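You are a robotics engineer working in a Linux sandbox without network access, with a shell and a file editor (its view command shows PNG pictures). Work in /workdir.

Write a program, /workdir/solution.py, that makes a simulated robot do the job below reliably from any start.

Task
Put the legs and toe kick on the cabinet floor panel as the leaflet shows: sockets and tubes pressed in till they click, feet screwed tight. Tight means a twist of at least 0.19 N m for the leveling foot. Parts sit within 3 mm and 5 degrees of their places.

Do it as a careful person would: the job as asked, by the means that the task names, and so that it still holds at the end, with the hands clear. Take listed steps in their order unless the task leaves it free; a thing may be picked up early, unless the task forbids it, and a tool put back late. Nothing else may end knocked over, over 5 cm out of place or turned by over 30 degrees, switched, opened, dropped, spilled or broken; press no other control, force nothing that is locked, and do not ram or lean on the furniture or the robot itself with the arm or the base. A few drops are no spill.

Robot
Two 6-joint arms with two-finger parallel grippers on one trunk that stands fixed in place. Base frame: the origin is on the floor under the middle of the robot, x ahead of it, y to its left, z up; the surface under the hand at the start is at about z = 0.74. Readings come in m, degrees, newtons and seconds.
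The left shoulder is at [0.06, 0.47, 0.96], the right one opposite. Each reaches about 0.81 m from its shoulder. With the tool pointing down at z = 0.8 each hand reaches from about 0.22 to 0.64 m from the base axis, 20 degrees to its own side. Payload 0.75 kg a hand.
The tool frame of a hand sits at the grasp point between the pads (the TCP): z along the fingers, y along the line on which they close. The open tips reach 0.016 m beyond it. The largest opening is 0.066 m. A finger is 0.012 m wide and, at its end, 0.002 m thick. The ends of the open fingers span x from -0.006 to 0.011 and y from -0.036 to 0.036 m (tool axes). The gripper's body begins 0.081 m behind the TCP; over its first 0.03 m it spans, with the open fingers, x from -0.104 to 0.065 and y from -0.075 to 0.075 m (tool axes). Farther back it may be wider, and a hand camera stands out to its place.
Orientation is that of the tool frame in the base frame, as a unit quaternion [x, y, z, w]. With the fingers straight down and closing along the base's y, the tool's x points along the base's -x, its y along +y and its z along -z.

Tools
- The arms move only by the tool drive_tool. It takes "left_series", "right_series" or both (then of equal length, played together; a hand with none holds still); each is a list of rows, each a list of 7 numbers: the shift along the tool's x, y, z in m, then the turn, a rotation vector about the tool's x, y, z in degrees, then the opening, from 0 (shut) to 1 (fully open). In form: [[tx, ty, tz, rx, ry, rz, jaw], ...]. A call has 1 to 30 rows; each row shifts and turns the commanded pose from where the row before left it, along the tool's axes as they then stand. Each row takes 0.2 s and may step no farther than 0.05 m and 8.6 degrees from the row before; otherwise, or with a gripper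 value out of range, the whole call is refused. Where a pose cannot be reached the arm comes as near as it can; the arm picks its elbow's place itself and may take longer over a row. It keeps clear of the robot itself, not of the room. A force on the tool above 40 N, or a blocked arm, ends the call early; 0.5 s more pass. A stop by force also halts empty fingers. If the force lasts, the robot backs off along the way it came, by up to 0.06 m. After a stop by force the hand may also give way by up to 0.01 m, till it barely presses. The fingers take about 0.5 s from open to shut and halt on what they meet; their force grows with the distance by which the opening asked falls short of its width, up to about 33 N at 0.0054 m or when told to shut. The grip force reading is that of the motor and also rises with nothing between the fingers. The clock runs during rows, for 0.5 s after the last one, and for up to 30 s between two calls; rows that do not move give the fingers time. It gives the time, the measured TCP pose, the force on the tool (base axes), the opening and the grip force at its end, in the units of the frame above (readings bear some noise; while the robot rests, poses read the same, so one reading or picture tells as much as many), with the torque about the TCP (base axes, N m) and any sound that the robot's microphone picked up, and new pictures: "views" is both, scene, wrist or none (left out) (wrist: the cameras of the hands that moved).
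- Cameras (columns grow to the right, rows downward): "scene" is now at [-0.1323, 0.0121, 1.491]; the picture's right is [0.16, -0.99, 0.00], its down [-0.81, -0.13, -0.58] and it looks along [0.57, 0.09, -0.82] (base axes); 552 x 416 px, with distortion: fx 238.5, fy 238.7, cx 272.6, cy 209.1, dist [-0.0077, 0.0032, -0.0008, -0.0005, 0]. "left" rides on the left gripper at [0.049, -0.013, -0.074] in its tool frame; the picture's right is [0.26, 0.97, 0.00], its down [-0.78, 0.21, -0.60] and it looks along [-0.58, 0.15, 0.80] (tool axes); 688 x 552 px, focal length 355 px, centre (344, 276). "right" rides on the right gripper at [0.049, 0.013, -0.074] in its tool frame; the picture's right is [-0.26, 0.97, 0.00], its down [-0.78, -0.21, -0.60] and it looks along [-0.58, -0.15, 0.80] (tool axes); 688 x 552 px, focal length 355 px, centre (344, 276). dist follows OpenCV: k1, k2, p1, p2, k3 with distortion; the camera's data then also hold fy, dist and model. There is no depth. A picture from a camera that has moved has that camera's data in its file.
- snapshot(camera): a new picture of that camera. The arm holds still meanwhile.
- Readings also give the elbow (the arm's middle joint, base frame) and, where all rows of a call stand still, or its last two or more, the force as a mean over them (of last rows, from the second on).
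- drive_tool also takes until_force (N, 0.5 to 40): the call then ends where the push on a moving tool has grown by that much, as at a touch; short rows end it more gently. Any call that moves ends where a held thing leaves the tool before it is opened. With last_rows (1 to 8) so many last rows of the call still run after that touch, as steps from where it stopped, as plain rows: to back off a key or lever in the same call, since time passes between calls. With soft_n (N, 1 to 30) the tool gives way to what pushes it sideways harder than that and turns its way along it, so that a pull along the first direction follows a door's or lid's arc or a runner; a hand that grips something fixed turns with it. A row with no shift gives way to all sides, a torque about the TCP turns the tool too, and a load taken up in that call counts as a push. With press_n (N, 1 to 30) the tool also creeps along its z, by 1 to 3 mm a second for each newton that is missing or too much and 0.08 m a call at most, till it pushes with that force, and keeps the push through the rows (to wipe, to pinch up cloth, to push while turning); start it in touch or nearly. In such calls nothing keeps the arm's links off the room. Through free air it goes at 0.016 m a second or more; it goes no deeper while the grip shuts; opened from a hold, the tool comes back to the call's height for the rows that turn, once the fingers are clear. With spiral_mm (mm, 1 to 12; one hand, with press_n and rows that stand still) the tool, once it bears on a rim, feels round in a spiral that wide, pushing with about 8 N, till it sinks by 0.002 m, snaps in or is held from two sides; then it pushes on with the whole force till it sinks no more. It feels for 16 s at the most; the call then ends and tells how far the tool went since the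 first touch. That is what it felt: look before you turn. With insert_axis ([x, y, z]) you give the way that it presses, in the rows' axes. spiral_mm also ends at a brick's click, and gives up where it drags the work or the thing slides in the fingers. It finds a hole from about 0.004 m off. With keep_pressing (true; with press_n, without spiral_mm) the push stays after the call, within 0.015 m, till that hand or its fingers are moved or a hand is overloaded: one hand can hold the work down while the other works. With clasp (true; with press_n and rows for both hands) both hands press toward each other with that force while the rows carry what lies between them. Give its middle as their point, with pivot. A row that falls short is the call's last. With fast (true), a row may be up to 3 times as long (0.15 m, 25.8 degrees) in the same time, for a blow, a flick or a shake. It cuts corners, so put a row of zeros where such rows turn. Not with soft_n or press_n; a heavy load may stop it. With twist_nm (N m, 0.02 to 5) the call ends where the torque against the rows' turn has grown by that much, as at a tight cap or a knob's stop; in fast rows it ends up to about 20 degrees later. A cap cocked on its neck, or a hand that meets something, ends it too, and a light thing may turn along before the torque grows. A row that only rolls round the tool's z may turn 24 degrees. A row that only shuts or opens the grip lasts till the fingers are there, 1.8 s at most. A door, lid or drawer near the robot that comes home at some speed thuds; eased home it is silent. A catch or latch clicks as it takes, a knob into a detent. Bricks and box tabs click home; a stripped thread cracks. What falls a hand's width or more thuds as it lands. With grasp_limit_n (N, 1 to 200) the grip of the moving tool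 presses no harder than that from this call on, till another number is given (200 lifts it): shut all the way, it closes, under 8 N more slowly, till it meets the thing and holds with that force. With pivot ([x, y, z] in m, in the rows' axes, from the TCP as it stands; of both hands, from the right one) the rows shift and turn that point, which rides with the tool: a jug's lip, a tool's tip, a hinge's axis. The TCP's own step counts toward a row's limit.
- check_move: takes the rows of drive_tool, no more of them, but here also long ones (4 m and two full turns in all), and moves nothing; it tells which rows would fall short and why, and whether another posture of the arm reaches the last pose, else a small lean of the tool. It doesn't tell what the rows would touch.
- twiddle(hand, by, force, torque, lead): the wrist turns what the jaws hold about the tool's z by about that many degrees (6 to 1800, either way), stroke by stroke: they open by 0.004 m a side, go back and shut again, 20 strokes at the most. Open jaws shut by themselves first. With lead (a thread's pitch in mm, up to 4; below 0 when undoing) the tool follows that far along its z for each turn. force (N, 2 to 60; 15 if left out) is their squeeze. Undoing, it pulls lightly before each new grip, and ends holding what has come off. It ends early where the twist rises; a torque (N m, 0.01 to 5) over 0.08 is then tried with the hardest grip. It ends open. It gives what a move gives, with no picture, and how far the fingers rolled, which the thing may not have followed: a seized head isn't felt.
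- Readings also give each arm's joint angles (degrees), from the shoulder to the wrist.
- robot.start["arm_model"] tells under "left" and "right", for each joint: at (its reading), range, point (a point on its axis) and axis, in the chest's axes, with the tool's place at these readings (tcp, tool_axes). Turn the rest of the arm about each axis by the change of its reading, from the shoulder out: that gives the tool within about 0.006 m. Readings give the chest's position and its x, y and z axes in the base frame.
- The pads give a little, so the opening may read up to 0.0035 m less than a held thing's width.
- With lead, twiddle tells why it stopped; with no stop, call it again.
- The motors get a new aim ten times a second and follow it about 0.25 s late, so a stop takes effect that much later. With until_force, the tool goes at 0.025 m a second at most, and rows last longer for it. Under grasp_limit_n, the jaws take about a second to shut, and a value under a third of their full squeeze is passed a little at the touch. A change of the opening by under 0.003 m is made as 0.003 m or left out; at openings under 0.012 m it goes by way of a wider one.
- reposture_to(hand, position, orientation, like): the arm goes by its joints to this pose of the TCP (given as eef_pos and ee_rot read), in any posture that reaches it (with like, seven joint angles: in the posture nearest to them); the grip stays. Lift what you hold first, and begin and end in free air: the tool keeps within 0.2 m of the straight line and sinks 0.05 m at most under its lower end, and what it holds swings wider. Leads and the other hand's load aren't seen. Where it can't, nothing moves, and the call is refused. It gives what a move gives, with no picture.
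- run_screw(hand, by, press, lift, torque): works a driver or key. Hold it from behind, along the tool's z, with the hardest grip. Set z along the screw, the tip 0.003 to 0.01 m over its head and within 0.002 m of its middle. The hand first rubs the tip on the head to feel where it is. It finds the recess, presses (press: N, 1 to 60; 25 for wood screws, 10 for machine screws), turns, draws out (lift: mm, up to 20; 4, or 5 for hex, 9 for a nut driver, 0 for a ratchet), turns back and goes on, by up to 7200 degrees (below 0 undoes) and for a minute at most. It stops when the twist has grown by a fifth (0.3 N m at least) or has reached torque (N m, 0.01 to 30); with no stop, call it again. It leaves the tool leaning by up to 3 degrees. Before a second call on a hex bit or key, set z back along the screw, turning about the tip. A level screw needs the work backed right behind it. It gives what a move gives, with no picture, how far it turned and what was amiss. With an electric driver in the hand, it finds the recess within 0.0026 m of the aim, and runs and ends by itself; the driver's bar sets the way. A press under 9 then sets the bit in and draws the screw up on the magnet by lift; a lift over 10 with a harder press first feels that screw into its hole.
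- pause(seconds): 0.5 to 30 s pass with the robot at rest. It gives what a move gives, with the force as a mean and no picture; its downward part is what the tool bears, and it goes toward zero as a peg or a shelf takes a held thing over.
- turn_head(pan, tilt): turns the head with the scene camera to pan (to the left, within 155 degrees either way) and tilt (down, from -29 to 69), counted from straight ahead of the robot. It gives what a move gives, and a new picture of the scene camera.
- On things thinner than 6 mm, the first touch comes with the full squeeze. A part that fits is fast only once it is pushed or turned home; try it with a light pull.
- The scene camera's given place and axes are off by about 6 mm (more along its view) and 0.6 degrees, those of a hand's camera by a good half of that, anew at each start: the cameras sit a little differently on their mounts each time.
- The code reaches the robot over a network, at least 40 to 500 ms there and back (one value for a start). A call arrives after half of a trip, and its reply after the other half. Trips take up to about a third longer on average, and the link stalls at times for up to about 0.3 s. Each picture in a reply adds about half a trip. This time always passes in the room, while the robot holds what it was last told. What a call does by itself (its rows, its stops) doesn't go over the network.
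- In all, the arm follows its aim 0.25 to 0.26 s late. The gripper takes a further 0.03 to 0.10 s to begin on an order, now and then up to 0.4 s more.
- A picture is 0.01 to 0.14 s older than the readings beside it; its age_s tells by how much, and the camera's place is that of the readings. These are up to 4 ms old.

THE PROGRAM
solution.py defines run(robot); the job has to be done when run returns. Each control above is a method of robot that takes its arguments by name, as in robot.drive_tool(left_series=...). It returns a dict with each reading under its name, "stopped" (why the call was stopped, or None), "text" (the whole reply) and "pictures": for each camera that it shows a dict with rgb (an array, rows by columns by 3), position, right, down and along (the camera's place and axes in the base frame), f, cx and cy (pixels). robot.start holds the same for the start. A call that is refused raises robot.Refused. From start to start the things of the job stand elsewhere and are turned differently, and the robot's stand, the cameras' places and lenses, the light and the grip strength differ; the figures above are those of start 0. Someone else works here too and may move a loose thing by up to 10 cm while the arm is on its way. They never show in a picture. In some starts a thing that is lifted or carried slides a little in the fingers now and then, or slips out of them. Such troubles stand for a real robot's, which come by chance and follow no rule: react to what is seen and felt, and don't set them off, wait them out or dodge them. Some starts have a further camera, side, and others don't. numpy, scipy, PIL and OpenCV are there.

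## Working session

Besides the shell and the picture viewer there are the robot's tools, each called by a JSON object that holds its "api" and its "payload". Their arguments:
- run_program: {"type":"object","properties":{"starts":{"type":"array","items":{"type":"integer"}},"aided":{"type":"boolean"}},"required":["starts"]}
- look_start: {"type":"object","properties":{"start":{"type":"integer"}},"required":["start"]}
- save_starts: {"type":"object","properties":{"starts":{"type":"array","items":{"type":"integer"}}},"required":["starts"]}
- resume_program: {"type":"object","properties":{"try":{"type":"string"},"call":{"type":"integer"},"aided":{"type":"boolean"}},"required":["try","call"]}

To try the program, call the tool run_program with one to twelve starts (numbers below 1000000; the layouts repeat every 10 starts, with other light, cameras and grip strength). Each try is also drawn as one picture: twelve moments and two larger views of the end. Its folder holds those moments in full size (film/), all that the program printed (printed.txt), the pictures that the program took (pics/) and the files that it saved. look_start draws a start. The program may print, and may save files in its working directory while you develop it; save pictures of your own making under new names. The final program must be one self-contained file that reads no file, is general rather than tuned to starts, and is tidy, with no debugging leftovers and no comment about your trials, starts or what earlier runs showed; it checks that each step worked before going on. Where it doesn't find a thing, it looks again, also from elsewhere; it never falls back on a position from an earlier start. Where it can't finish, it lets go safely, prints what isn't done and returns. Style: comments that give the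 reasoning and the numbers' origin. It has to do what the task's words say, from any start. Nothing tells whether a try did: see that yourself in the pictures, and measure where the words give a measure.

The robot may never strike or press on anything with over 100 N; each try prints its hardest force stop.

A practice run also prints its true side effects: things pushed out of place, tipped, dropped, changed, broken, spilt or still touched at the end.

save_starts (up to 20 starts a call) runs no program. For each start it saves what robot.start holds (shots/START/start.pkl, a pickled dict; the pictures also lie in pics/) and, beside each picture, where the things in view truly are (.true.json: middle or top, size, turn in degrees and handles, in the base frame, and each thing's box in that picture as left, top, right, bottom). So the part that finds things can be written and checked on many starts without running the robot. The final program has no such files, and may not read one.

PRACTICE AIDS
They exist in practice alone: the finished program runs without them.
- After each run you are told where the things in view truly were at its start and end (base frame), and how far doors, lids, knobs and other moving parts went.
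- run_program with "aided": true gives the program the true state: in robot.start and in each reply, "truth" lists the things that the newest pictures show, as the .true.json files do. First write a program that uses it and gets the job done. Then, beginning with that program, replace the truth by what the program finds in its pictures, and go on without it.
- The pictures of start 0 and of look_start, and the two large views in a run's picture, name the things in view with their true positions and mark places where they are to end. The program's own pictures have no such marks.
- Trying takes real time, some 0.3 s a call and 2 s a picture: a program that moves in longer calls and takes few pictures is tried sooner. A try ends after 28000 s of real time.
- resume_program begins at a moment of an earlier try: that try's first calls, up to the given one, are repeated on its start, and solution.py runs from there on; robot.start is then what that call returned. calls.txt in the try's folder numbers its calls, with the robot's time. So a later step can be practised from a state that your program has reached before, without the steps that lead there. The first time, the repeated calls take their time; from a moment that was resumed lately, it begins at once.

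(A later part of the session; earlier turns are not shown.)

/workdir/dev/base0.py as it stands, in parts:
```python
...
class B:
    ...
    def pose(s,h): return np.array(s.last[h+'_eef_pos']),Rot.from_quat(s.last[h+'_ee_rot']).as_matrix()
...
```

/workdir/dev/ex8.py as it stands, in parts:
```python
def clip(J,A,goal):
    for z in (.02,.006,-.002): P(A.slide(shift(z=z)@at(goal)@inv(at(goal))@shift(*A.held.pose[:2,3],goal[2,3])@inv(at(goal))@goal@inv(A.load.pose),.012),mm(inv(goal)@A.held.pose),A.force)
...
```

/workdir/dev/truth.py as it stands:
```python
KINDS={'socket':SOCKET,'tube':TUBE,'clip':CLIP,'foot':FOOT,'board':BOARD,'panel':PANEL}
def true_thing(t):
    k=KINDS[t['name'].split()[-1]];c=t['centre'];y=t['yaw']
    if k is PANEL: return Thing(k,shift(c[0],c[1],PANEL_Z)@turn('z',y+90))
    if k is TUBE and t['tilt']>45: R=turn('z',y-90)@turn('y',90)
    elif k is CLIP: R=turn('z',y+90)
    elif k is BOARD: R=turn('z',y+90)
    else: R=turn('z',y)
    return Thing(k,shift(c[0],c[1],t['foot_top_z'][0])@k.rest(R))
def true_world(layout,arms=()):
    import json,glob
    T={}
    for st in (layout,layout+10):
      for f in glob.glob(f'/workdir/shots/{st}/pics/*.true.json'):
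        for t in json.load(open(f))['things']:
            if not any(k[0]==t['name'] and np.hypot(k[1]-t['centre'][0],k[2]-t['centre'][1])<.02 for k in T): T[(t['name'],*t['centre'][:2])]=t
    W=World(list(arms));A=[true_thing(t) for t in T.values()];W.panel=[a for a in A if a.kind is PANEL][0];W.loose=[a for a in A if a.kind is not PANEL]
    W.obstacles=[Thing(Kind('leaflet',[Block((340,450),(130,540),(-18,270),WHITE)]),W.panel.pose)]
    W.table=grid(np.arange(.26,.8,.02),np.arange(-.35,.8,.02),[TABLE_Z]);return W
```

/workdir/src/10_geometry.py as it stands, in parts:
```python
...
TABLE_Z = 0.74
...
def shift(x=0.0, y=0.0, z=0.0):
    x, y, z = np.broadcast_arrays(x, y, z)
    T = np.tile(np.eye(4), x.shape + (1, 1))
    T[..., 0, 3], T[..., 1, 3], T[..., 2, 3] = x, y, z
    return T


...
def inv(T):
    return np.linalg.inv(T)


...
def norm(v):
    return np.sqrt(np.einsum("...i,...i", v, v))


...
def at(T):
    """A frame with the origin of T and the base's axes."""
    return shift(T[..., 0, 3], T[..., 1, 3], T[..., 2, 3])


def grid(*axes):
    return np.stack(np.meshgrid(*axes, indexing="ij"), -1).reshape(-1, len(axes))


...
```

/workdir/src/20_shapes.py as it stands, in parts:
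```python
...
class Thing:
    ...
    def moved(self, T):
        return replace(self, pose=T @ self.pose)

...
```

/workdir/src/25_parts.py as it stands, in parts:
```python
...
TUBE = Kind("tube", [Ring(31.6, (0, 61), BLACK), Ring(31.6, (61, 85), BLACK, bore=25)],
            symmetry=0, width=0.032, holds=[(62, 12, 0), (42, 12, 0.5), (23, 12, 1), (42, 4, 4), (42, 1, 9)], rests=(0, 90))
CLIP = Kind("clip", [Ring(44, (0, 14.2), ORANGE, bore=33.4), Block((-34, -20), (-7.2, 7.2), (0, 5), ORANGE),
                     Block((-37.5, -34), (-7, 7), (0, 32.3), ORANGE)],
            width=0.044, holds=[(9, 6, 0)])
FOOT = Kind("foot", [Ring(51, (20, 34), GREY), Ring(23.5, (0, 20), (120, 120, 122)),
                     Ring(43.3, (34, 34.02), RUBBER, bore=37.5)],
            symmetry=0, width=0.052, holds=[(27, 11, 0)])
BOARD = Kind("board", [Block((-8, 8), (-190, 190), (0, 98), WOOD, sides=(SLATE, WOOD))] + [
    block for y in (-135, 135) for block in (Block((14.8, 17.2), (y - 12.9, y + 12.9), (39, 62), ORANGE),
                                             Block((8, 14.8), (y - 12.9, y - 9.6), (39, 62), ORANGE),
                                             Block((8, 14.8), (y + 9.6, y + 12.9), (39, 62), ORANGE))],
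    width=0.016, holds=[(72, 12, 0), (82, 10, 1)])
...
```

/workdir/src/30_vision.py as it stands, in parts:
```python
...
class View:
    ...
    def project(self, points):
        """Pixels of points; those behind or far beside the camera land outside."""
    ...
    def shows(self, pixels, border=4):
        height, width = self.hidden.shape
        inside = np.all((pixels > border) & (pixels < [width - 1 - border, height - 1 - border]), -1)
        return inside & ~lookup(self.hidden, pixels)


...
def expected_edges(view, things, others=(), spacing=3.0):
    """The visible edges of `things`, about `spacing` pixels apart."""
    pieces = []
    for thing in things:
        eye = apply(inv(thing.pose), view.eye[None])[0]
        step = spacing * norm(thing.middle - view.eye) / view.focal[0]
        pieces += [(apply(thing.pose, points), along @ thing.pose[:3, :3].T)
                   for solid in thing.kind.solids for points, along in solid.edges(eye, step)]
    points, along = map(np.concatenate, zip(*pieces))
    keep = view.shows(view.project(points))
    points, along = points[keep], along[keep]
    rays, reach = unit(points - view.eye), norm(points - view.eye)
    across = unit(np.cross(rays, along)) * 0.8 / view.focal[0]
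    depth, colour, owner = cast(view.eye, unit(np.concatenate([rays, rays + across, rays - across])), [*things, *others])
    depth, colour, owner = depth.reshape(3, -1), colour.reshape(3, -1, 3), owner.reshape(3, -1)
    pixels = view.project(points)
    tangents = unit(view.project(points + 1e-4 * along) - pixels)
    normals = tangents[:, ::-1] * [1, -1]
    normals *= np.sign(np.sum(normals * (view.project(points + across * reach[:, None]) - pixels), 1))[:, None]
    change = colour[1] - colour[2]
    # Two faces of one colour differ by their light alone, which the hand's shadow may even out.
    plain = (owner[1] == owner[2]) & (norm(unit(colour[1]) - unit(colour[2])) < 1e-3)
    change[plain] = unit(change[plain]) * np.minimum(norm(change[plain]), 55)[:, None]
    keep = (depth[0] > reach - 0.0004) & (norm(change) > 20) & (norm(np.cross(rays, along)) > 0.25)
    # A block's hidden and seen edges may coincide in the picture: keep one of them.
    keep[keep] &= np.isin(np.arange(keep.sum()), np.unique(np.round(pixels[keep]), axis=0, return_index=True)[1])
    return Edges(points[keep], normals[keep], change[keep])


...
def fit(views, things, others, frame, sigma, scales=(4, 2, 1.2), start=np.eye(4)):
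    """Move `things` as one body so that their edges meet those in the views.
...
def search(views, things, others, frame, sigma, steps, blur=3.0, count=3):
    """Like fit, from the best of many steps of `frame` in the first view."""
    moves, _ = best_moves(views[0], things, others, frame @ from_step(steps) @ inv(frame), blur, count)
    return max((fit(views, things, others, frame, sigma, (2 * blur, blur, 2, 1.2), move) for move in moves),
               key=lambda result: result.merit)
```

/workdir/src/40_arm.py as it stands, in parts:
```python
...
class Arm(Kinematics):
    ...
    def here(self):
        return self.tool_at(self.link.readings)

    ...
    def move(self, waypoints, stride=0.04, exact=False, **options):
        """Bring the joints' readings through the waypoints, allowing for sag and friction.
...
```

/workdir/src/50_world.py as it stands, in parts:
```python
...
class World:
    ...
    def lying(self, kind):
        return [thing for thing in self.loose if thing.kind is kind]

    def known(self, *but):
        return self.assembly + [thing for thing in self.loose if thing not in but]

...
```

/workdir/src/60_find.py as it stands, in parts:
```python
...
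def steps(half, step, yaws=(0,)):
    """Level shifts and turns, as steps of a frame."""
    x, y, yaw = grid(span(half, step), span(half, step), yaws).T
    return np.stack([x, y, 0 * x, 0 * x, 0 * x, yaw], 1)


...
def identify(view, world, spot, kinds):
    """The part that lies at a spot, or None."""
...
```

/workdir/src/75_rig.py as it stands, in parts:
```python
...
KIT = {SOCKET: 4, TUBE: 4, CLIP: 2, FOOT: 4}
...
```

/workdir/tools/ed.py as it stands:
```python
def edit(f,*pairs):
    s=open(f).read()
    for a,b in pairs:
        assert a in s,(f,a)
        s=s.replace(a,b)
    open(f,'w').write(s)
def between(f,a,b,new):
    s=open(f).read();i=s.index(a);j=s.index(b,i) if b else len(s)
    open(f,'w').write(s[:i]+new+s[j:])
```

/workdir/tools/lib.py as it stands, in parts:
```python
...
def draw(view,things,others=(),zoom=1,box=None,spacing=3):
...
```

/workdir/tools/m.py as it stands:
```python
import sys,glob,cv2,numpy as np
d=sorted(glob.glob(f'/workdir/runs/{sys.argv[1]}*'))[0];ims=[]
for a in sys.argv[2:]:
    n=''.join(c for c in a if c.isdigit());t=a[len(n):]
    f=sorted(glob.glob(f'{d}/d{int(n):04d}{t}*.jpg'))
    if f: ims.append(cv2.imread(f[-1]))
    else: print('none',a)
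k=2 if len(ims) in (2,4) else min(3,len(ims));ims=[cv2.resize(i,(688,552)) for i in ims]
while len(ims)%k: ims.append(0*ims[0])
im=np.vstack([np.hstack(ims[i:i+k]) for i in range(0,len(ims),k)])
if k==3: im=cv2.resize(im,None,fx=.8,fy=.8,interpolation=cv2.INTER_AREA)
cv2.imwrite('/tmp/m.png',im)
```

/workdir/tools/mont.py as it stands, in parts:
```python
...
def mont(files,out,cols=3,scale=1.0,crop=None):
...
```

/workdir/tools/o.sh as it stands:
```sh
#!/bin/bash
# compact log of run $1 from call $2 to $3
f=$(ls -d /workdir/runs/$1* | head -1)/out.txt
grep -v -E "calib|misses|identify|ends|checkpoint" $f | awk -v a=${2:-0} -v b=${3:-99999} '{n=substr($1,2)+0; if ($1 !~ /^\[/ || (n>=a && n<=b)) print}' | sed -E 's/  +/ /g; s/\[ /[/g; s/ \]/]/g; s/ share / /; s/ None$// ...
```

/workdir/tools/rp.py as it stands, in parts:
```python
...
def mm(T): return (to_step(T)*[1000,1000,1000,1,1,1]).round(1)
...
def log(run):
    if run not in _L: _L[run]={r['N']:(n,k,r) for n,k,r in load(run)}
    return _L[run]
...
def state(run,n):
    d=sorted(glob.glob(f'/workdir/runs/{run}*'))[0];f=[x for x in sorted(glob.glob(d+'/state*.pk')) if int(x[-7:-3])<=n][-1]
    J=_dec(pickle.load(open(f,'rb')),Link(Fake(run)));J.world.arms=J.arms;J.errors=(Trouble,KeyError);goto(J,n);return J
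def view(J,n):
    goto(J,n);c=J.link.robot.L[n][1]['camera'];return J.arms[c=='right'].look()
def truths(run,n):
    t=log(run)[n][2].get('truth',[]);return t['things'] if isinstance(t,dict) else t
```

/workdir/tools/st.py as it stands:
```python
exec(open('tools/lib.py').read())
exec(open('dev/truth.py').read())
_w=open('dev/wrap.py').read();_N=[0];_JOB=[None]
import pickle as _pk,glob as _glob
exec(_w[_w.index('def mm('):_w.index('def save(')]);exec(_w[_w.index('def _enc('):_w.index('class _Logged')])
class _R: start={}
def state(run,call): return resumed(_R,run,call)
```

```bash
cd /workdir; ls runs | tail -2; tools/o.sh 021 | grep -v -E "seat 0|descend|part foot|tighten|push" | cut -c1-130 | head -150
```

```text
020_start3
021_start3
[673 1288s] TROUBLE the panel is not where it was
[677 1294s] panel [(40, 0.48), (223, 0.77)]
[677 1294s] board [(69, 0.88), (74, 0.99)]
[678 1300s] TROUBLE row 13 (row 13: the arm is stretched; short by 0.027 m and 4.0 degrees)
[682 1305s] panel [(41, 0.48), (219, 0.77)]
[682 1305s] board [(68, 0.87), (74, 0.99)]
[688 1318s] TROUBLE the foot at the rear left is not in its place
[692 1326s] panel [(58, 0.51), (233, 0.8)]
[692 1326s] board [(70, 0.88), (74, 0.99)]
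[698 1340s] == the foot at the rear left left 0.3 True 0.0 tilts 10.0 10.0
[700 1344s] take foot 0.78 n 216 [0. 1. 0.9 0. 0.1 -0.]
[702 1348s] at grasp [1.4 -0.4 0.1 -0. 0.1 -0.1] [-3. 5.8 0.8]
[703 1349s] gripped 0.0508 [-4.1 7.3 1.9]
[705 1350s] held foot 0.86 n 317 [0.4 -0.2 -0.4 0. 0. 0.]
[707 1355s] true sock t0 [0.747, 0.786] foot [0.49, 0.362, 0.891] y-162 
[707 1355s] held foot 0.85 n 324 [-0. 0. 0. 0. 0.1 -0.]
[710 1360s] over [0.4 -0.5 4.3 0. 0. 0.]
[712 1363s] wiggle [-0.9 1.1 -6.9 0.4 0.3 -0.1] [0.7 -1.4 1.4]
[716 1368s] true sock t0 [0.747, 0.786] foot [0.489, 0.361, 0.857] y-162 
[716 1368s] off [-0.9 -0. 12.1 0.1 0. -0.]
[716 1368s] screw left 33
[718 1373s] true sock t0 [0.747, 0.786] foot [0.489, 0.361, 0.857] y-162 
[727 1390s] stroke 12.3 4 32 33 0.11 [-2.2 0. 0.8] [-0.4 0.4 -1.7]
[731 1396s] true sock t0 [0.747, 0.786] foot [0.489, 0.361, 0.855] y-42 
[734 1403s] stroke 10.1 4 32 33 0.18 [2.4 -0.8 0.3] [-1. 0.5 -1.5]
[738 1408s] true sock t1 [0.747, 0.787] foot [0.488, 0.361, 0.854] y80 
[741 1416s] stroke 8.2 4 32 33 0.13 [0.2 0.3 0.3] [-1.3 0.1 -0.9]
[745 1422s] true sock t1 [0.747, 0.787] foot [0.488, 0.361, 0.852] y-159 
[748 1429s] stroke 6.2 4 32 33 0.09 [0.9 0.2 -0.3] [-1.4 0.8 -0.4]
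[752 1434s] true sock t1 [0.747, 0.787] foot [0.488, 0.361, 0.85] y-38 
[755 1442s] stroke 4.5 4 32 33 0.09 [1. -0.8 0.8] [-2.5 0.3 -0.2]
[759 1448s] true sock t1 [0.747, 0.787] foot [0.487, 0.362, 0.848] y82 
[762 1455s] stroke 2.6 4 32 33 0.23 [0.2 0.3 1.8] [-2.6 1. 1.1]
[766 1460s] true sock t2 [0.747, 0.788] foot [0.486, 0.361, 0.846] y-147 
[779 1484s] stroke 0.8 4 18 19 0.0 [-1.3 2.2 -0.4] [-3.9 2.3 -1.2]
[783 1488s] true sock t1 [0.747, 0.787] foot [0.491, 0.361, 0.846] y-162 
[795 1507s] true sock t1 [0.747, 0.787] foot [0.489, 0.36, 0.846] y-162 
[809 1531s] true sock t0 [0.747, 0.786] foot [0.489, 0.361, 0.845] y-162 
[809 1531s] off [-0.3 -0.3 -0.2 0.5 0. -0.]
[809 1531s] DONE the foot at the rear left
[809 1531s] == the foot at the front right right 2.6 True 0.0 tilts 30.0 30.0
[813 1544s] take foot 0.77 n 255 [-0.1 -0.3 0.5 -0.1 0. -0.]
[815 1548s] at grasp [0.2 0.5 -1.2 -0.2 -0. 0.3] [-6.2 -6.5 1.9]
[816 1549s] gripped 0.0508 [-4.1 -3.8 2.4]
[818 1551s] held foot 0.86 n 409 [1. 0. -0.5 -0.3 -0.2 -0.]
[820 1554s] true sock t0 [0.747, 0.786] foot [0.327, 0.097, 0.891] y-170 [-88.0]
[820 1554s] held foot 0.88 n 396 [-0.2 -0. 0.1 -0. 0.1 0.]
[823 1560s] over [-0.1 0.5 4.6 0. 0. 0.]
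[825 1564s] wiggle [-1.7 -1.5 -8.4 -0.3 -0.1 0.1] [2.6 2.7 4.7]
[829 1569s] true sock t1 [0.747, 0.787] foot [0.334, 0.094, 0.858] y-170 [-88.0]
[829 1569s] off [-0.4 -1.7 12.8 0.7 0. 0.]
[829 1569s] screw left 33
[833 1584s] true sock t1 [0.747, 0.787] foot [0.334, 0.094, 0.858] y-170 [-88.0]
[842 1602s] stroke 12.9 4 32 33 0.11 [-1. -0.3 4.2] [-0.8 1.9 -1.3]
[846 1607s] true sock t1 [0.747, 0.787] foot [0.333, 0.095, 0.856] y-49 [-88.0]
[854 1622s] stroke 11.4 4 32 33 0.14 [2. -1.6 3.4] [2.2 2.6 0.]
[858 1628s] true sock t0 [0.747, 0.787] foot [0.334, 0.095, 0.854] y72 [-88.0]
[876 1660s] stroke 8.5 4 32 33 0.09 [0.6 -0.9 3.] [1.8 2.3 0.]
[880 1666s] true sock t0 [0.747, 0.787] foot [0.334, 0.095, 0.852] y-167 [-88.0]
[893 1690s] stroke 6.8 4 32 33 0.14 [0.2 -0.7 0.6] [1.3 2.4 -1.5]
[897 1695s] true sock t0 [0.747, 0.786] foot [0.334, 0.095, 0.85] y-45 [-88.0]
[915 1728s] stroke 4.6 4 32 33 0.11 [-0.7 0.6 2.] [0.5 2.5 -0.8]
[919 1733s] true sock t0 [0.747, 0.786] foot [0.334, 0.096, 0.848] y76 [-88.0]
[931 1755s] stroke 2.4 4 32 33 0.18 [-1.4 2.2 1.] [3.1 2.4 -0.3]
[935 1761s] true sock t0 [0.747, 0.787] foot [0.334, 0.095, 0.846] y-162 [-88.0]
[943 1775s] stroke 0.4 4 12 13 0.24 [-2.1 1.4 0.8] [-1. 1.9 -2.5]
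[947 1779s] true sock t0 [0.747, 0.787] foot [0.335, 0.095, 0.846] y174 [-87.0]
[950 1785s] stroke -0.1 4 8 9 0.25 [0. -0.3 -0.1] [-0.1 1. 1.2]
[954 1789s] true sock t1 [0.747, 0.787] foot [0.335, 0.095, 0.846] y174 [-86.0]
[961 1800s] true sock t1 [0.747, 0.787] foot [0.335, 0.095, 0.846] y174 [-86.0]
[980 1832s] true sock t0 [0.747, 0.786] foot [0.334, 0.095, 0.845] y174 [-86.0]
[980 1832s] off [-0.7 -0.1 0.5 0.4 0. 0.]
[980 1832s] DONE the foot at the front right
[980 1832s] == the foot at the front left right 7.1 False 0.0 tilts 30.0 30.0
[983 1846s] take foot 0.73 n 230 [-1.4 -1.2 0.2 -0.1 0.1 0.]
[985 1850s] at grasp [-0.5 -1. -0.3 0. 0.3 0.3] [-7.9 -5.1 2.2]
[986 1852s] gripped 0.0502 [-3.2 -2.5 2.2]
[988 1854s] held foot 0.80 n 347 [2.2 0. -0.1 0.2 -0.5 0.]
[990 1857s] held foot 0.89 n 415 [0.2 0. -0.2 0. -0.1 0.]
[992 1861s] down [1.6 -0.4 0. 0.1 -0.4 0.1] [-3.1 -4.2 4.4]
[994 1864s] == the foot at the front left left 0.3 True 0.0 tilts 10.0 10.0
[998 1878s] take foot 0.78 n 220 [-0.4 1.7 1.1 0. 0. 0.]
[1000 1882s] at grasp [0.1 0.6 0.3 0. -0. -0.2] [-3.9 5.8 1.1]
[1001 1884s] gripped 0.0508 [-3.3 6.6 1.7]
[1003 1885s] held foot 0.82 n 311 [0.5 -0.2 -0.5 0.1 0.1 -0.]
[1005 1890s] true sock t0 [0.747, 0.786] foot [0.342, 0.365, 0.887] y-38 [-90.0]
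[1005 1890s] held foot 0.87 n 330 [1.2 0. -0.1 -0.2 -0.1 0.]
[1008 1895s] over [-0.1 0.3 4. 0. 0. 0.]
[1010 1898s] wiggle [1.7 2.3 -5.9 0.6 -0.1 0.1] [1.4 0.5 2.3]
[1014 1902s] true sock t0 [0.747, 0.786] foot [0.341, 0.365, 0.857] y-38 [-95.0]
[1014 1902s] off [-1. -0.2 13.3 0.3 0. 0.]
[1014 1902s] screw left 33
[1016 1907s] true sock t0 [0.747, 0.786] foot [0.341, 0.365, 0.857] y-38 [-95.0]
[1035 1939s] stroke 11.7 4 32 33 0.15 [-0.7 -0.9 0.2] [-0.5 0.7 -0.7]
[1039 1944s] true sock t0 [0.747, 0.786] foot [0.341, 0.365, 0.855] y84 [-95.0]
[1042 1951s] stroke 10.1 4 32 33 0.11 [0.1 -0.4 0.3] [-1.3 0.3 -0.3]
[1046 1956s] true sock t0 [0.747, 0.786] foot [0.341, 0.366, 0.853] y-156 [-95.0]
[1059 1979s] stroke 8.3 4 32 33 0.08 [1.4 0.4 -0.1] [-0.4 1.1 -0.5]
[1063 1984s] true sock t0 [0.747, 0.786] foot [0.341, 0.366, 0.852] y-34 [-95.0]
[1066 1991s] stroke 6.3 4 32 33 0.12 [2.2 -1.6 0.7] [-0.3 1.2 0.3]
[1070 1996s] true sock t0 [0.747, 0.786] foot [0.341, 0.366, 0.849] y88 [-95.0]
[1073 2003s] stroke 4.3 4 32 33 0.16 [1.4 -2.3 -0.6] [-0.7 1.2 1.]
[1077 2008s] true sock t1 [0.747, 0.787] foot [0.341, 0.366, 0.848] y-151 [-95.0]
[1080 2015s] stroke 2.6 4 32 33 0.31 [1.5 -1. 0.8] [0.1 2. 1.9]
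[1084 2020s] true sock t1 [0.747, 0.787] foot [0.341, 0.366, 0.846] y-26 [-95.0]
[1097 2042s] stroke 0.5 4 13 14 0.2 [1.7 -0.8 2.3] [-1.1 1.4 -2.]
[1101 2046s] true sock t1 [0.747, 0.787] foot [0.341, 0.366, 0.846] y-38 [-99.0]
[1108 2057s] true sock t1 [0.747, 0.787] foot [0.341, 0.366, 0.846] y-38 [-99.0]
[1126 2085s] true sock t0 [0.747, 0.786] foot [0.341, 0.365, 0.845] y-38 [-99.0]
[1126 2085s] off [0. -0.7 1.1 0.6 0. 0.]
[1126 2085s] DONE the foot at the front left
[1128 2088s] part clip 0.81 n 96 [0.6 -0.2 -0.4 -0.2 0.4 4.8]
[1128 2088s] clip yaw 5.1
[1140 2112s] pinched 0.0135 [-1. 0.3 -1.6 0.1 -0.3 0.3]
[1143 2115s] part clip 0.80 n 111 [0.6 0.2 -0.3 -0. 0.3 -5.]
[1143 2115s] clip yaw 0.1
[1145 2119s] part clip 0.78 n 89 [0.4 0.6 -0.4 0.2 0. -7.9]
[1145 2119s] clip yaw -7.9
[1157 2140s] pinched 0.0135 [0.4 1.9 0.2 -0.3 0.1 0.1]
[1160 2144s] part clip 0.76 n 92 [0.2 -0.4 0.1 0.2 0.2 4.2]
[1160 2144s] clip yaw -3.7
[1167 2157s] pinched 0.0135 [-1.4 -0. -0.4 0. 0.1 -0.5]
[1170 2160s] part clip 0.76 n 100 [-0.2 -0.3 -0.2 -0. -0.1 5.9]
[1170 2160s] clip yaw 2.2
[1187 2189s] pinched 0.0139 [1.4 -0.5 0.2 0. 0.4 -0.4]
[1190 2193s] part clip 0.79 n 103 [-0.1 -0. 0.2 0.1 0. -0.6]
[1190 2193s] clip yaw 1.6
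[1190 2193s] == the board left 4.2 True -20 tilts 10.0 10.0
[1192 2197s] take board 0.89 n 353 [0.3 3.8 1.8 0.2 0.2 -0.1]
[1195 2203s] at grasp [0.9 1.4 0.3 -0.1 -0.3 -0.4] [-3.4 2.2 1.5]
[1196 2204s] gripped 0.0158 [-11.1 6.2 1.]
[1198 2206s] held board 0.76 n 198 [-12.3 1.1 18.1 4.4 -70.8 -4.3]
[1198 2206s] TROUBLE the board has slid too far in the fingers
[1198 2206s] Traceback (most recent call last):
 File "solution.py", line 2123, in work
 if self.advance(seat):
 ~~~~~~~~~~~~^^^^^^
 File "solution.py", line 2094, in advance
 self.install(carry, seat)
 ~~~~~~~~~~~~^^^^^^^^^^^^^
 File "solution.py", line 1824, in install
 self.hang(arm, seat)
 ~~~~~~~~~^^^^^^^^^^^
 File "solution.py", line 1987, in hang
 goal = self.sight_assembly(self.bring(arm, goal @ aside, 0.115), goal) @ place
 ~~~~~~~~~~^^^^^^^^^^^^^^^^^^^^^^^^^^
 File "solution.py", line 1620, in bring
 raise Trouble(f"the {arm.load.kind.name} has slid too far in the fingers")
<run_path>.Trouble: the board has slid too far in the fingers
```

```bash
cd /workdir; python3 tools/m.py 021 673seat 1192take 1198held 1190part; python3 - <<'EOF'
exec(open('tools/rp.py').read())
for n in (1192,1198):
    print([t for t in truths('021',n) if 'board' in t['name']])
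EOF
tools/o.sh 021 | grep -E "tighten|descend" | cut -c1-80 | awk 'NR<45'; sed -n 660,680p runs/021_start3/calls.txt | cut -c1-120
```

```text
[{'name': 'toe kick board', 'centre': [0.636, 0.148, 0.789], 'size': [0.38, 0.025, 0.098], 'yaw': -98.0, 'tilt': 0, 'foot_top_z': [0.74, 0.838]}]
[{'name': 'toe kick board', 'centre': [0.644, 0.144, 0.803], 'size': [0.38, 0.025, 0.098], 'yaw': -98.0, 'tilt': 19, 'foot_top_z': [0.752, 0.855]}]
[724 1383s] descend [-0.3 -0.2 0.4 0. 0. 0.] [3.3 0.1 -0.2]
[771 1470s] descend [-0.2 1. -0.2 0. 0. 0.] [0.7 0.4 -0.5]
[776 1478s] descend [1.2 -0.3 1.2 0. 0. 0.] [2.6 -0.7 -0.9]
[788 1498s] descend [-0.7 0.2 2. 0. 0. 0.] [1.7 -0.9 -2.9]
[791 1502s] tighten 0.64 15.5 [1.1 -1.3 2.8] -121.1
[801 1518s] descend [0.6 0.8 1.3 0. 0. 0.] [-2.5 -0.5 -1.]
[839 1595s] descend [-0.8 0.2 0.6 0. 0. 0.] [-0.6 1.1 -0.9]
[851 1616s] descend [-0.8 -0.3 0.9 0. 0. 0.] [-3. 2.7 -1.6]
[863 1637s] descend [-1. -0.8 0.9 0. 0. 0.] [-2.7 2.8 -0.7]
[868 1645s] descend [-1.6 1.5 -0.3 0. 0. 0.] [-1.8 0.8 -0.4]
[873 1654s] descend [-1. 0.3 2. 0. 0. 0.] [-2.9 2.8 -1.5]
[885 1675s] descend [-0.7 1.1 0.4 0. 0. 0.] [-2.6 2.8 -0.8]
[890 1683s] descend [-0.6 0.5 0.6 0. 0. 0.] [0.1 -0.5 0.]
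[902 1704s] descend [-1.8 0.8 0.3 0. 0. 0.] [-0.1 1. -0.2]
[907 1713s] descend [0.4 1.5 -0.4 0. 0. 0.] [-1.2 1.1 0.2]
[912 1721s] descend [-0.3 1. 0.6 0. 0. 0.] [-0.3 -0.9 -0.2]
[923 1740s] descend [-0.6 0.7 3.2 0. 0. 0.] [-2.5 3.6 -1.5]
[928 1748s] descend [-0.3 0.4 1.6 0. 0. 0.] [-3.1 2.8 -0.8]
[940 1770s] descend [-0.4 -0.3 -0. 0. 0. 0.] [-1.9 2.2 -0.3]
[957 1794s] tighten 0.47 15.8 [1.9 -1.8 4.] -124.0
[967 1811s] descend [-0.6 2.9 -0.3 0. 0. 0.] [-2.6 3.2 -0.5]
[972 1820s] descend [-0.6 -0.8 1.2 0. 0. 0.] [-1.4 0.8 -0.6]
[1022 1917s] descend [-1.4 -0.3 1. 0. 0. 0.] [0.8 0.1 -2.]
[1027 1925s] descend [-1. 1.8 0.4 0. 0. 0.] [0.9 -1.7 -0.5]
[1032 1933s] descend [-0.4 0.8 0.7 0. 0. 0.] [1.4 -0.2 -0.4]
[1051 1964s] descend [-2.1 1. -0.3 0. 0. 0.] [-0.7 -1.1 -0.8]
[1056 1972s] descend [-0.8 1.1 0.6 0. 0. 0.] [-1.4 0.4 0.]
[1089 2028s] descend [-0.7 -1.9 1. 0. 0. 0.] [0.1 -0.6 0.1]
[1094 2036s] descend [-1.1 0.6 -0.1 0. 0. 0.] [-1.2 0.9 0.2]
[1104 2051s] tighten 0.53 16.7 [-0.7 -1.5 9.5] -120.4
[1114 2067s] descend [1.6 0.1 1.8 0. 0. 0.] [0. 0. 0.1]
[1118 2073s] descend [-0.1 0. 3.1 0. 0. 0.] [-2. 0.7 -0.8]
[1134 2100s] descend [0.3 1.2 1.4 0. 0. 0.] [-0.5 -0.5 -0.3]
[1139 2108s] descend [-0. 0.5 1.5 0. 0. 0.] [-0.1 -1.3 -0.7]
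[1151 2130s] descend [-1.1 0.9 -0.4 0. 0. 0.] [-1.3 0.5 1.6]
[1156 2137s] descend [-0.5 1. -0.4 0. 0. 0.] [-3.3 0.3 0.5]
[1166 2154s] descend [0.5 -0.2 0.8 0. 0. 0.] [-1.6 -0.9 1.1]
[1176 2170s] descend [-1.3 1.5 -0.6 0. 0. 0.] [-1.3 0.8 -0.5]
[1181 2178s] descend [-1.2 1.6 0.8 0. 0. 0.] [-1.2 0.8 -1.9]
[1186 2186s] descend [-1.2 -0.4 -0.6 0. 0. 0.] [-0.6 -0.1 -0.9]
660 1268.2 s drive_tool
661 1269.6 s drive_tool
662 1269.8 s snapshot
663 1274.2 s drive_tool
664 1274.5 s snapshot
665 1276.4 s drive_tool
666 1277.7 s drive_tool
667 1279.0 s drive_tool
668 1280.8 s drive_tool
669 1282.4 s drive_tool
670 1283.9 s drive_tool
671 1286.1 s drive_tool
672 1287.5 s drive_tool
673 1287.8 s snapshot
674 1289.2 s drive_tool
675 1290.4 s drive_tool
676 1294.1 s drive_tool
677 1294.4 s snapshot
678 1299.5 s drive_tool
679 1300.7 s drive_tool
680 1301.8 s drive_tool
```

View /tmp/m.png

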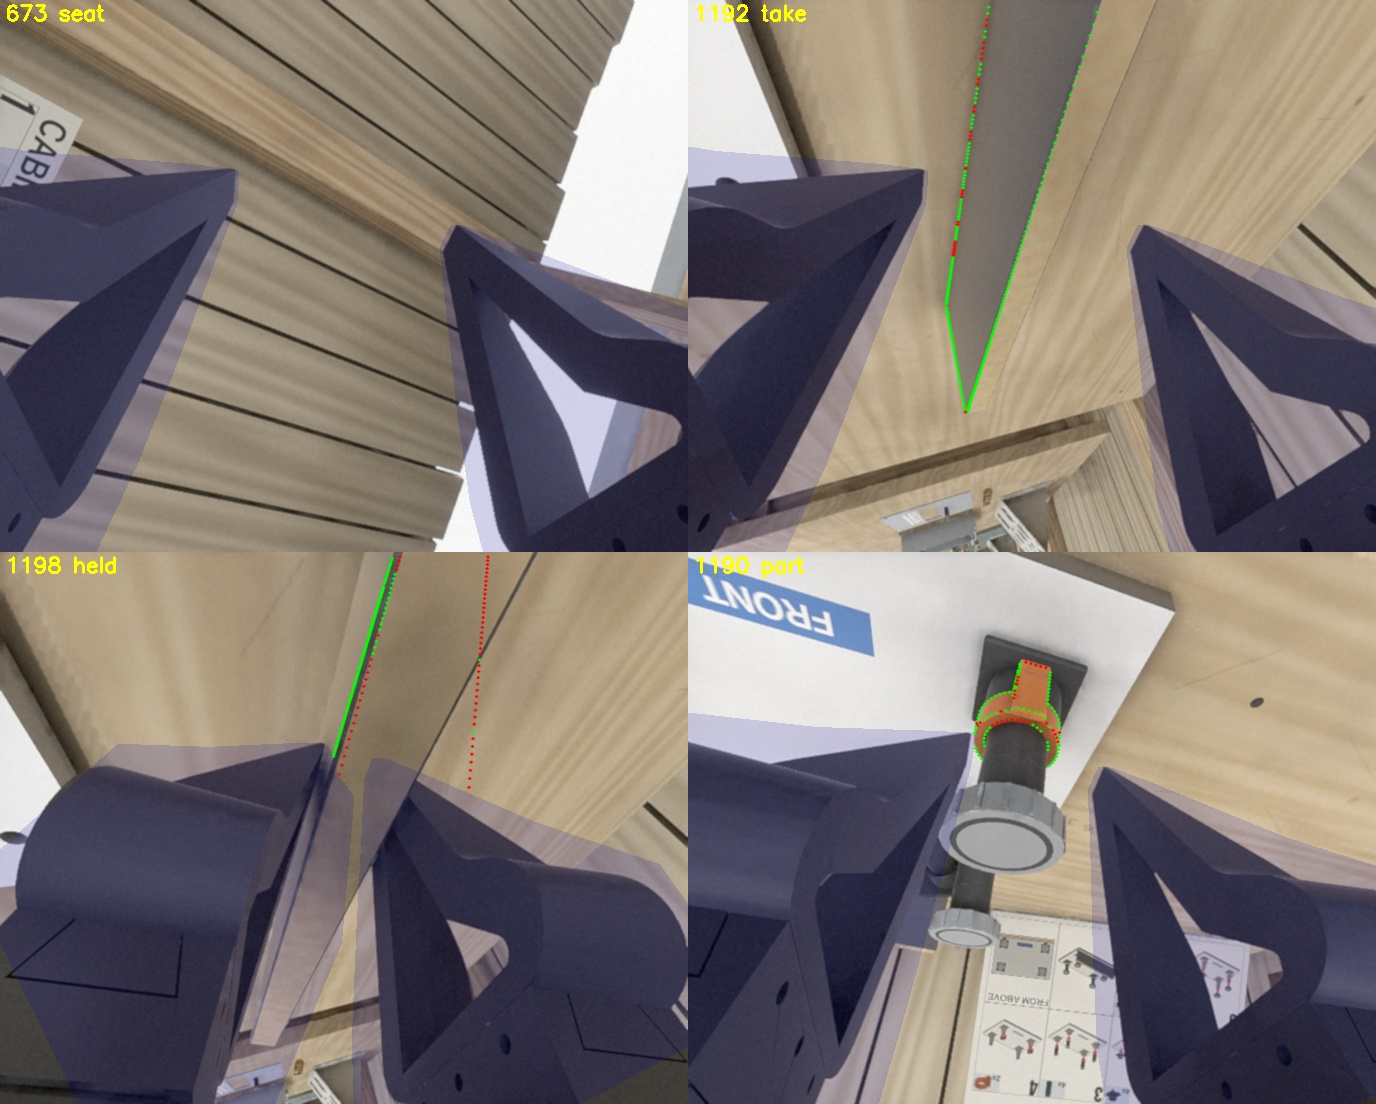

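```bash
cd /workdir; tools/o.sh 019 | grep -E "take clip|held clip"; python3 tools/m.py 019 $(tools/o.sh 019 | grep "take clip" | sed -E 's/\[([0-9]+) .*/\1take/' | head -2)
```

```text
[300 622s] take clip 0.38 n 80 [1. 1.1 0.2 0. -0. 2.3]
[306 630s] held clip 0.65 n 227 [-2.4 -0.1 1.4 -0.2 0.8 -0.2]
[308 636s] held clip 0.77 n 281 [-0.1 -0.2 0.1 0.3 -0. -2.1]
[314 645s] held clip 0.78 n 187 [-0.2 0.1 0.8 -0. 0. -0.1]
[322 658s] take clip 0.02 n 3 [0.9 -1.7 -0.2 -0. -0. 0.5]
[330 676s] take clip 0.40 n 83 [-0.8 -0.4 -0.4 -0. -0. 0.5]
[335 683s] held clip 0.68 n 236 [-0.6 0. 1.2 -0.3 -0.2 -0.9]
[337 688s] held clip 0.84 n 261 [-0.2 0. -1.4 -0. -3.4 -1.9]
[344 698s] held clip 0.80 n 191 [-0.2 -0.1 1.2 -0.4 -0.8 -0.2]
```

View /tmp/m.png

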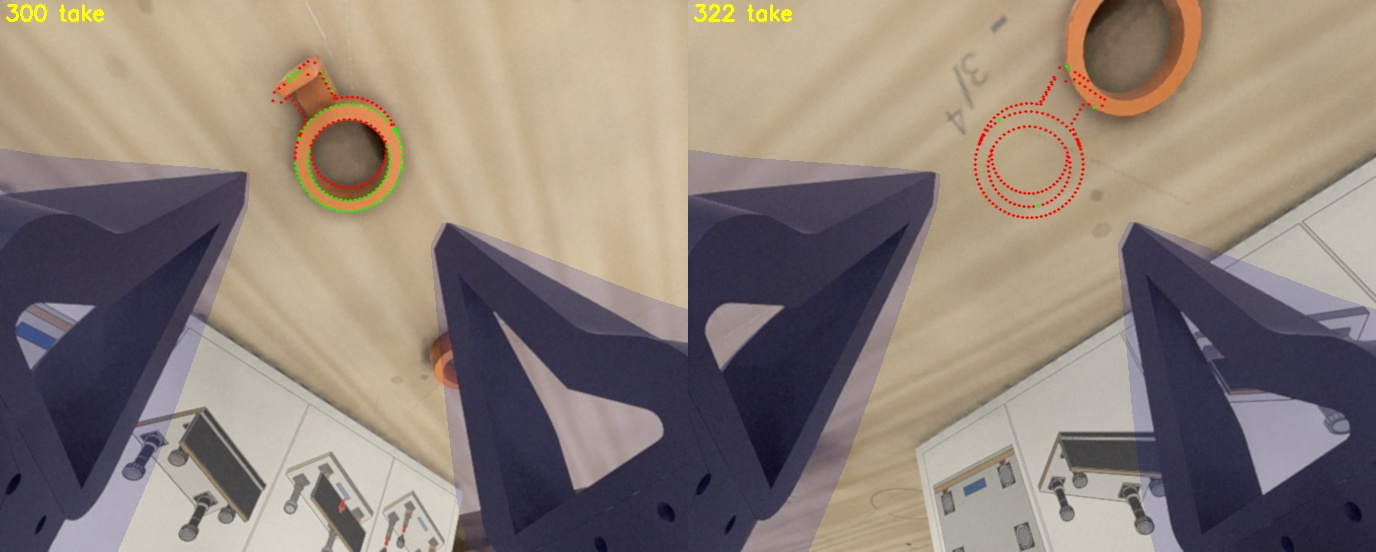

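```bash
cd /workdir; cat tools/s3.py tools/s4.py tools/s5.py; sed -n 1,30p tools/lib.py; ls runs
```

```text
exec(open('tools/lib.py').read());exec(open('dev/truth.py').read())
def trace(*w): print(*w,end=' | ')
ims=[]
for s in range(10):
    t=time.time();L=load(f'015_start{s}');p=pic(L[-1][2],'scene');v=View(p,camera_pose(p));W=World([]);TW=true_world(s)
    T=find_panel(v,[]);W.panel=Thing(PANEL,level(T,PANEL_Z));v.pose=W.panel.pose@inv(T)@v.pose
    find_room(v,W);b=find_board(v,W);W.loose=[b];C=TW.panel.pose@inv(W.panel.pose);tb=[t for t in TW.loose if t.kind is BOARD][0]
    odd=oddities(v,W,W.known());S=spots(odd)
    print((to_step(inv(TW.panel.pose)@W.panel.pose)*1000)[[0,1]].round(),(to_step(inv(tb.pose)@C@b.pose)*[1e3,1e3,0,0,0,1])[[0,1,5]].round(),len(S),'%.1f'%(time.time()-t))
    im=np.nan_to_num(from_above(v,.018))[...,::-1].astype(np.uint8);im[~W.top]//=2;im[odd]=(0,160,0)
    px=lambda p:(int(round((p[1]+1.2)/CELL)),int(round((p[0]-.1)/CELL)));im=im.copy()
    for q in S: cv2.circle(im,px(q),2,(0,0,255),-1)
    for o in W.obstacles:
        for r in o.kind.solids: cv2.circle(im,px(r.centre),10,(255,0,255),1)
    ims.append(im[:240,130:][::-1,::-1].copy())
mont(ims,'v/a.png',3,1.2)
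exec(open('tools/st.py').read())
def views(run,J):
    out=[];R={}
    for n,k,r in load(run):
        R.update(r)
        if n=='snapshot' and k['camera']!='scene':
            A=[a for a in J.arms if a.side==k['camera']][0];A.link=type('L',(),dict(readings=dict(R),call=lambda s,*a,**kk:dict(pictures={k['camera']:pic(r,k['camera'])})))();v=A.look();v.n=r['N'];out.append(v)
    return out
def laststate(run):
    f=sorted(glob.glob(f'/workdir/runs/{run}*/state*.pk'))[-1];return state(run,int(f[-7:-3]))
def compare(W,lay):
    TW=true_world(lay);C=TW.panel.pose@inv(W.panel.pose);out=[]
    for t in W.loose:
        u=t.moved(C);o=min(TW.loose,key=lambda o:norm(o.middle-u.middle));ax=2 if t.kind is TUBE else 0
        out.append('%s%s %.0f/%.0f'%(t.kind.name[:2],'' if o.kind is t.kind else '!!',norm(o.middle-u.middle)*1000,wrap(heading(u.pose[:3,ax])-heading(o.pose[:3,ax]),360 if t.kind is TUBE else t.kind.symmetry or .01)))
    print(lay,len(W.loose),', '.join(out))
exec(open('tools/s4.py').read())
J=laststate('016');V=views('016',J);ims=[]
for v in V[14:]:
  for t in J.world.loose:
    if t.kind is TUBE and norm(t.middle-v.eye)<.37 and v.shows(v.project(apply(t.pose,t.kind.corners))).all():
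        u=v.project(t.middle).astype(int);im=draw(v,[]);im=cv2.copyMakeBorder(im,99,99,99,99,0)[u[1]+99-80:u[1]+99+80,u[0]+99-80:u[0]+99+80]
        im=cv2.resize((255*np.clip(im/255.*1.6,0,1)).astype(np.uint8),None,fx=2,fy=2);cv2.putText(im,'%d %.2f'%(v.n,norm(t.middle-v.eye)),(5,20),0,.6,(255,0,0),2);ims.append(im)
mont(ims[:15],'v/a.png',5,1)
import glob,pickle,sys,time
sys.path.insert(0,'/workdir/tools')
for _f in sorted(glob.glob('/workdir/src/[0-8]*.py')): exec(compile(open(_f).read(),_f,'exec'))
from mont import mont
np.set_printoptions(precision=4,suppress=True,linewidth=200)
def draw(view,things,others=(),zoom=1,box=None,spacing=3):
    im=np.clip(view.rgb[...,::-1],0,255).astype(np.uint8).copy()
    im=(255*(im/255.)**.75).astype(np.uint8)
    im[view.hidden]=im[view.hidden]*.8+[40,0,0]
    e=expected_edges(view,things,others,spacing) if things else None
    if box=='auto':
        u=view.project(e.points);c=(u.min(0)+u.max(0))/2;r=np.ptp(u,axis=0).max()/2+12;box=[int(max(0,c[0]-r)),int(max(0,c[1]-r)),int(c[0]+r),int(c[1]+r)];zoom=zoom/(2*r)
    box=box or [0,0,im.shape[1],im.shape[0]]
    im=cv2.resize(im[box[1]:box[3],box[0]:box[2]],None,fx=zoom,fy=zoom,interpolation=cv2.INTER_CUBIC)
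    if e is not None:
      g=find_edges(view,e,1.2)
      for u,k in zip(view.project(e.points),g):
        cv2.circle(im,tuple(((u-box[:2]+.5)*zoom*16-8).astype(int)),16 if zoom>1.5 else 10,(0,255,0) if abs(k)<.8 else (0,0,255),-1,cv2.LINE_AA,4)
    return im
def dims(make,x0,obs,sigma,iters=6,free=None,scales=(3,2,1.5,1.2,1.2,1.2)):
    """obs: list of [views, pose, others]; fits dims x (mm) and the poses jointly"""
    x=np.array(x0,float);n=len(x)
    for it in range(iters):
        A=np.eye(n)*.05;b=np.zeros(n);sc=scales[min(it,len(scales)-1)];tot=[0,0];K=make(x);Ks=[make(x+np.eye(n)[k]*1e-3) for k in range(n)]
        for o in obs:
            th=Thing(K,o[1]);f=fit(o[0],[th],o[2],at(th.pose),sigma,(sc,));o[1]=f.move@o[1];th=Thing(K,o[1]);Js=[];gs=[];tot[0]+=f.found;tot[1]+=f.sought
            for v in o[0]:
                e=expected_edges(v,[th],o[2]);g=find_edges(v,e,sc);ok=~np.isnan(g)
                if not ok.any(): continue
                eye=apply(inv(th.pose),v.eye[None])[0];step=3*norm(th.middle-v.eye)/v.focal[0]
002_start0
003_start1
003_start5
003_start7
004_start1
005_start4
006_start4
007_start4
008_start4
009_start4
010_start4
011_start4
012_start4
013_start4
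014_start4
015_start0
015_start1
015_start2
015_start3
015_start4
015_start5
015_start6
015_start7
015_start8
015_start9
016_start5
017_start3
018_start3
019_start3
020_start3
021_start3
```

```bash
cd /workdir; cat > tools/reg.py <<'EOF'
# regression: identify each true part in each survey view of recorded runs
exec(open('tools/rp.py').read())
res={}
def trace(*w):
    if w[0]=='identify': res['f']=w[4];res['k']=w[1]
for run,lay in (('016',5),('018',3)):
    d=sorted(glob.glob(f'runs/{run}*/state*.pk'))[0];n0=int(d[-7:-3]);J=state(run,n0);W=J.world;TW=true_world(lay);C=W.panel.pose@inv(TW.panel.pose)
    parts=[t.moved(C) for t in TW.loose if t.kind is not BOARD];W.loose=W.lying(BOARD);out={};cal=[]
    for n,(nm,k,r) in log(run).items():
        if nm=='snapshot' and k['camera']!='scene' and n<=n0:
            v=view(J,n);f=fit([v],[W.panel],parts+W.loose,at(W.panel.pose),[.003]*3+[.3]*3);cal.append(f.share)
            for t in parts:
                if norm(t.middle-v.eye)<.37 and v.shows(v.project(t.middle+grid([-.035,.035],[-.035,.035],[0]))).all():
                    p=identify(v,W,t.middle+[.004,-.003,0],KIT);ok=p is not None and p.kind is t.kind and norm(p.middle-t.middle)<.005
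                    out.setdefault(t.kind.name,[]).append('%.2f%s'%(res['f'].share,'' if ok else '!'))
    print(run,'panel',np.round(cal[:12],2))
    for k,v in out.items(): print('  ',k,*v)
J=state('019',300)
for n in (300,330):
    J=state('019',n);v=view(J,n);p=min(J.world.lying(CLIP),key=lambda t:norm(t.middle-J.arms[0].here[:3,3]))
    f=search([v],[p],J.world.known(p),shift(*p.middle),[0.004,0.004,0.002,0.3,0.3,4],steps(0.008,0.001),blur=2);print('take',round(f.share,2),round(f.found),mm(inv(at(p.pose))@f.move@at(p.pose)))
EOF
python3 tools/reg.py; python3 tools/s3.py | cut -c1-150 > /tmp/s3a.txt
python3 - <<'EOF'
exec(open('tools/ed.py').read())
edit('src/30_vision.py',('''    change = colour[1] - colour[2]
''','''    # Close under a thing, its shadow takes about half of the table's light.
    colour *= np.where(owner < 0, np.clip(0.55 + (points[:, 2] - TABLE_Z) / 0.05, 0.55, 1), 1)[..., None]
    change = colour[1] - colour[2]
'''))
EOF
python3 tools/reg.py; python3 tools/s3.py | cut -c1-150 > /tmp/s3b.txt; paste -d'\n' /tmp/s3a.txt /tmp/s3b.txt | head -20
```

```text
016 panel [1.   1.   1.   1.   1.   0.99 1.   1.   0.99 1.   1.   0.83]
   tube 0.49!
018 panel [1.   0.83 1.   1.   0.89 1.   1.   1.   1.   1.   0.97 0.97]
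   clip 0.77 0.59 0.79
   socket 0.70 0.76 0.76 0.78
   tube 0.86 0.97 0.99 0.66 0.96 0.76
   foot 0.78 0.86 0.83 0.77 0.76 0.79
take 0.38 80 [ 0.6  1.1  0.2  0.  -0.   2.3]
take 0.4 84 [-0.7 -0.4 -0.4 -0.  -0.   0.5]
016 panel [1.   1.   1.   1.   1.   0.99 1.   1.   0.99 1.   1.   0.98]
   tube 0.50!
018 panel [1.   0.98 1.   1.   0.99 1.   1.   1.   1.   1.   1.   0.99]
   clip 0.86 0.91 0.87
   socket 0.73 0.76 0.77 0.78
   tube 0.94 0.95 0.99 0.93 1.00 0.83
   foot 0.82 0.30! 0.83 0.78 0.77 0.85
take 0.87 121 [ 0.6  1.   0.4  0.   0.  -1.9]
take 0.87 124 [-0.8 -0.2 -0.2 -0.   0.1  0.9]
panel [(264, 0.99), (38, 0.5)] | board [(10, 0.51), (12, 0.51)] | board [(60, 0.81), (67, 0.91)] | [-1. -8.] [1. 1. 1.] 19 0.9
panel [(253, 1.0), (27, 0.47)] | board [(10, 0.54), (9, 0.51)] | board [(48, 0.82), (55, 0.96)] | [-1. -8.] [1. 1. 1.] 19 0.9
panel [(46, 0.51), (285, 1.0)] | board [(79, 0.87), (87, 1.0)] | [16. -1.] [-0. -0. -0.] 19 0.7
panel [(18, 0.45), (262, 1.0)] | board [(57, 0.84), (65, 1.0)] | [16. -0.] [-0. -1. -0.] 19 0.7
panel [(29, 0.48), (243, 1.0)] | board [(68, 1.0), (64, 0.92)] | [-6. -3.] [ 0. -1. -1.] 17 0.6
panel [(91, 0.65), (228, 1.0)] | board [(51, 1.0), (46, 0.9)] | [-5. -3.] [ 0. -1. -1.] 17 0.6
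panel [(48, 0.51), (286, 1.0)] | board [(70, 0.86), (75, 0.96)] | [4. 8.] [ 0.  1. -0.] 17 0.7
panel [(40, 0.5), (267, 1.0)] | board [(52, 0.84), (57, 0.97)] | [4. 8.] [ 1.  1. -0.] 17 0.7
panel [(52, 0.52), (263, 1.0)] | board [(79, 1.0), (72, 1.0)] | [5. 7.] [-0. -2.  1.] 17 0.6
panel [(37, 0.5), (250, 1.0)] | board [(60, 1.0), (53, 1.0)] | [5. 7.] [-0. -2.  1.] 17 0.7
panel [(29, 0.48), (246, 0.99)] | board [(55, 0.84), (60, 0.91)] | [-5.  6.] [ 1. -0. -0.] 16 0.7
panel [(111, 0.69), (230, 0.99)] | board [(44, 0.85), (48, 0.96)] | [-5.  6.] [ 1. -0. -0.] 16 0.7
panel [(36, 0.5), (238, 1.0)] | board [(64, 1.0), (70, 1.0)] | [ 5. -1.] [-0.  1. -0.] 20 0.6
panel [(92, 0.65), (215, 1.0)] | board [(47, 1.0), (54, 1.0)] | [ 6. -1.] [-0.  1. -0.] 20 0.7
panel [(240, 1.0), (33, 0.49)] | board [(62, 0.98), (60, 0.9)] | [-1.  8.] [-0.  0. -0.] 19 0.6
panel [(222, 1.0), (86, 0.64)] | board [(44, 0.89), (47, 1.0)] | [-1.  8.] [-0.  0. -0.] 19 0.6
panel [(86, 0.58), (259, 0.94)] | board [(84, 1.0), (75, 0.86)] | [ 2. -9.] [ 1.  1. -0.] 19 0.7
panel [(110, 0.66), (256, 0.99)] | board [(62, 1.0), (53, 0.82)] | [ 2. -9.] [ 1.  1. -0.] 19 0.8
panel [(29, 0.47), (269, 0.92)] | board [(48, 0.69), (57, 0.79)] | [-6.  1.] [ 1.  2. -0.] 22 0.7
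panel [(98, 0.63), (258, 0.99)] | board [(46, 0.75), (55, 0.9)] | [-5.  1.] [ 1.  2. -0.] 22 0.7
```

```bash
cd /workdir; cat > /tmp/t.py <<'EOF'
exec(open('tools/rp.py').read())
res={}
def trace(*w):
    if w[0]=='identify': res['f']=w[4];res['k']=w[3]
ims=[]
for run,lay in (('016',5),('018',3)):
    d=sorted(glob.glob(f'runs/{run}*/state*.pk'))[0];n0=int(d[-7:-3]);J=state(run,n0);W=J.world;TW=true_world(lay);C=W.panel.pose@inv(TW.panel.pose)
    parts=[t.moved(C) for t in TW.loose if t.kind is not BOARD];W.loose=W.lying(BOARD)
    for n,(nm,k,r) in log(run).items():
        if nm=='snapshot' and k['camera']!='scene' and n<=n0:
            v=view(J,n)
            for t in parts:
                if t.kind in (FOOT,TUBE) and norm(t.middle-v.eye)<.37 and v.shows(v.project(t.middle+grid([-.035,.035],[-.035,.035],[0]))).all():
                    p=identify(v,W,t.middle+[.004,-.003,0],KIT);ok=p is not None and p.kind is t.kind and norm(p.middle-t.middle)<.005
                    if not ok:
                        ims+=[draw(v,[res['k'].moved(res['f'].move)],W.known(),400,'auto'),draw(v,[t],W.known(),400,'auto')];f=fit([v],[t],W.known(),shift(*t.middle),[0.005, 0.005, 0.002, 0.5, 0.5, 10]);print(run,n,res['k'].kind.name,f.share,f.found)
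mont(ims,'/tmp/m.png',4,1)
EOF
python3 /tmp/t.py
```

```text
016 32 tube 0.6077750158649596 52.713442706271294
018 48 tube 0.8767709564873924 111.82893240521983
```

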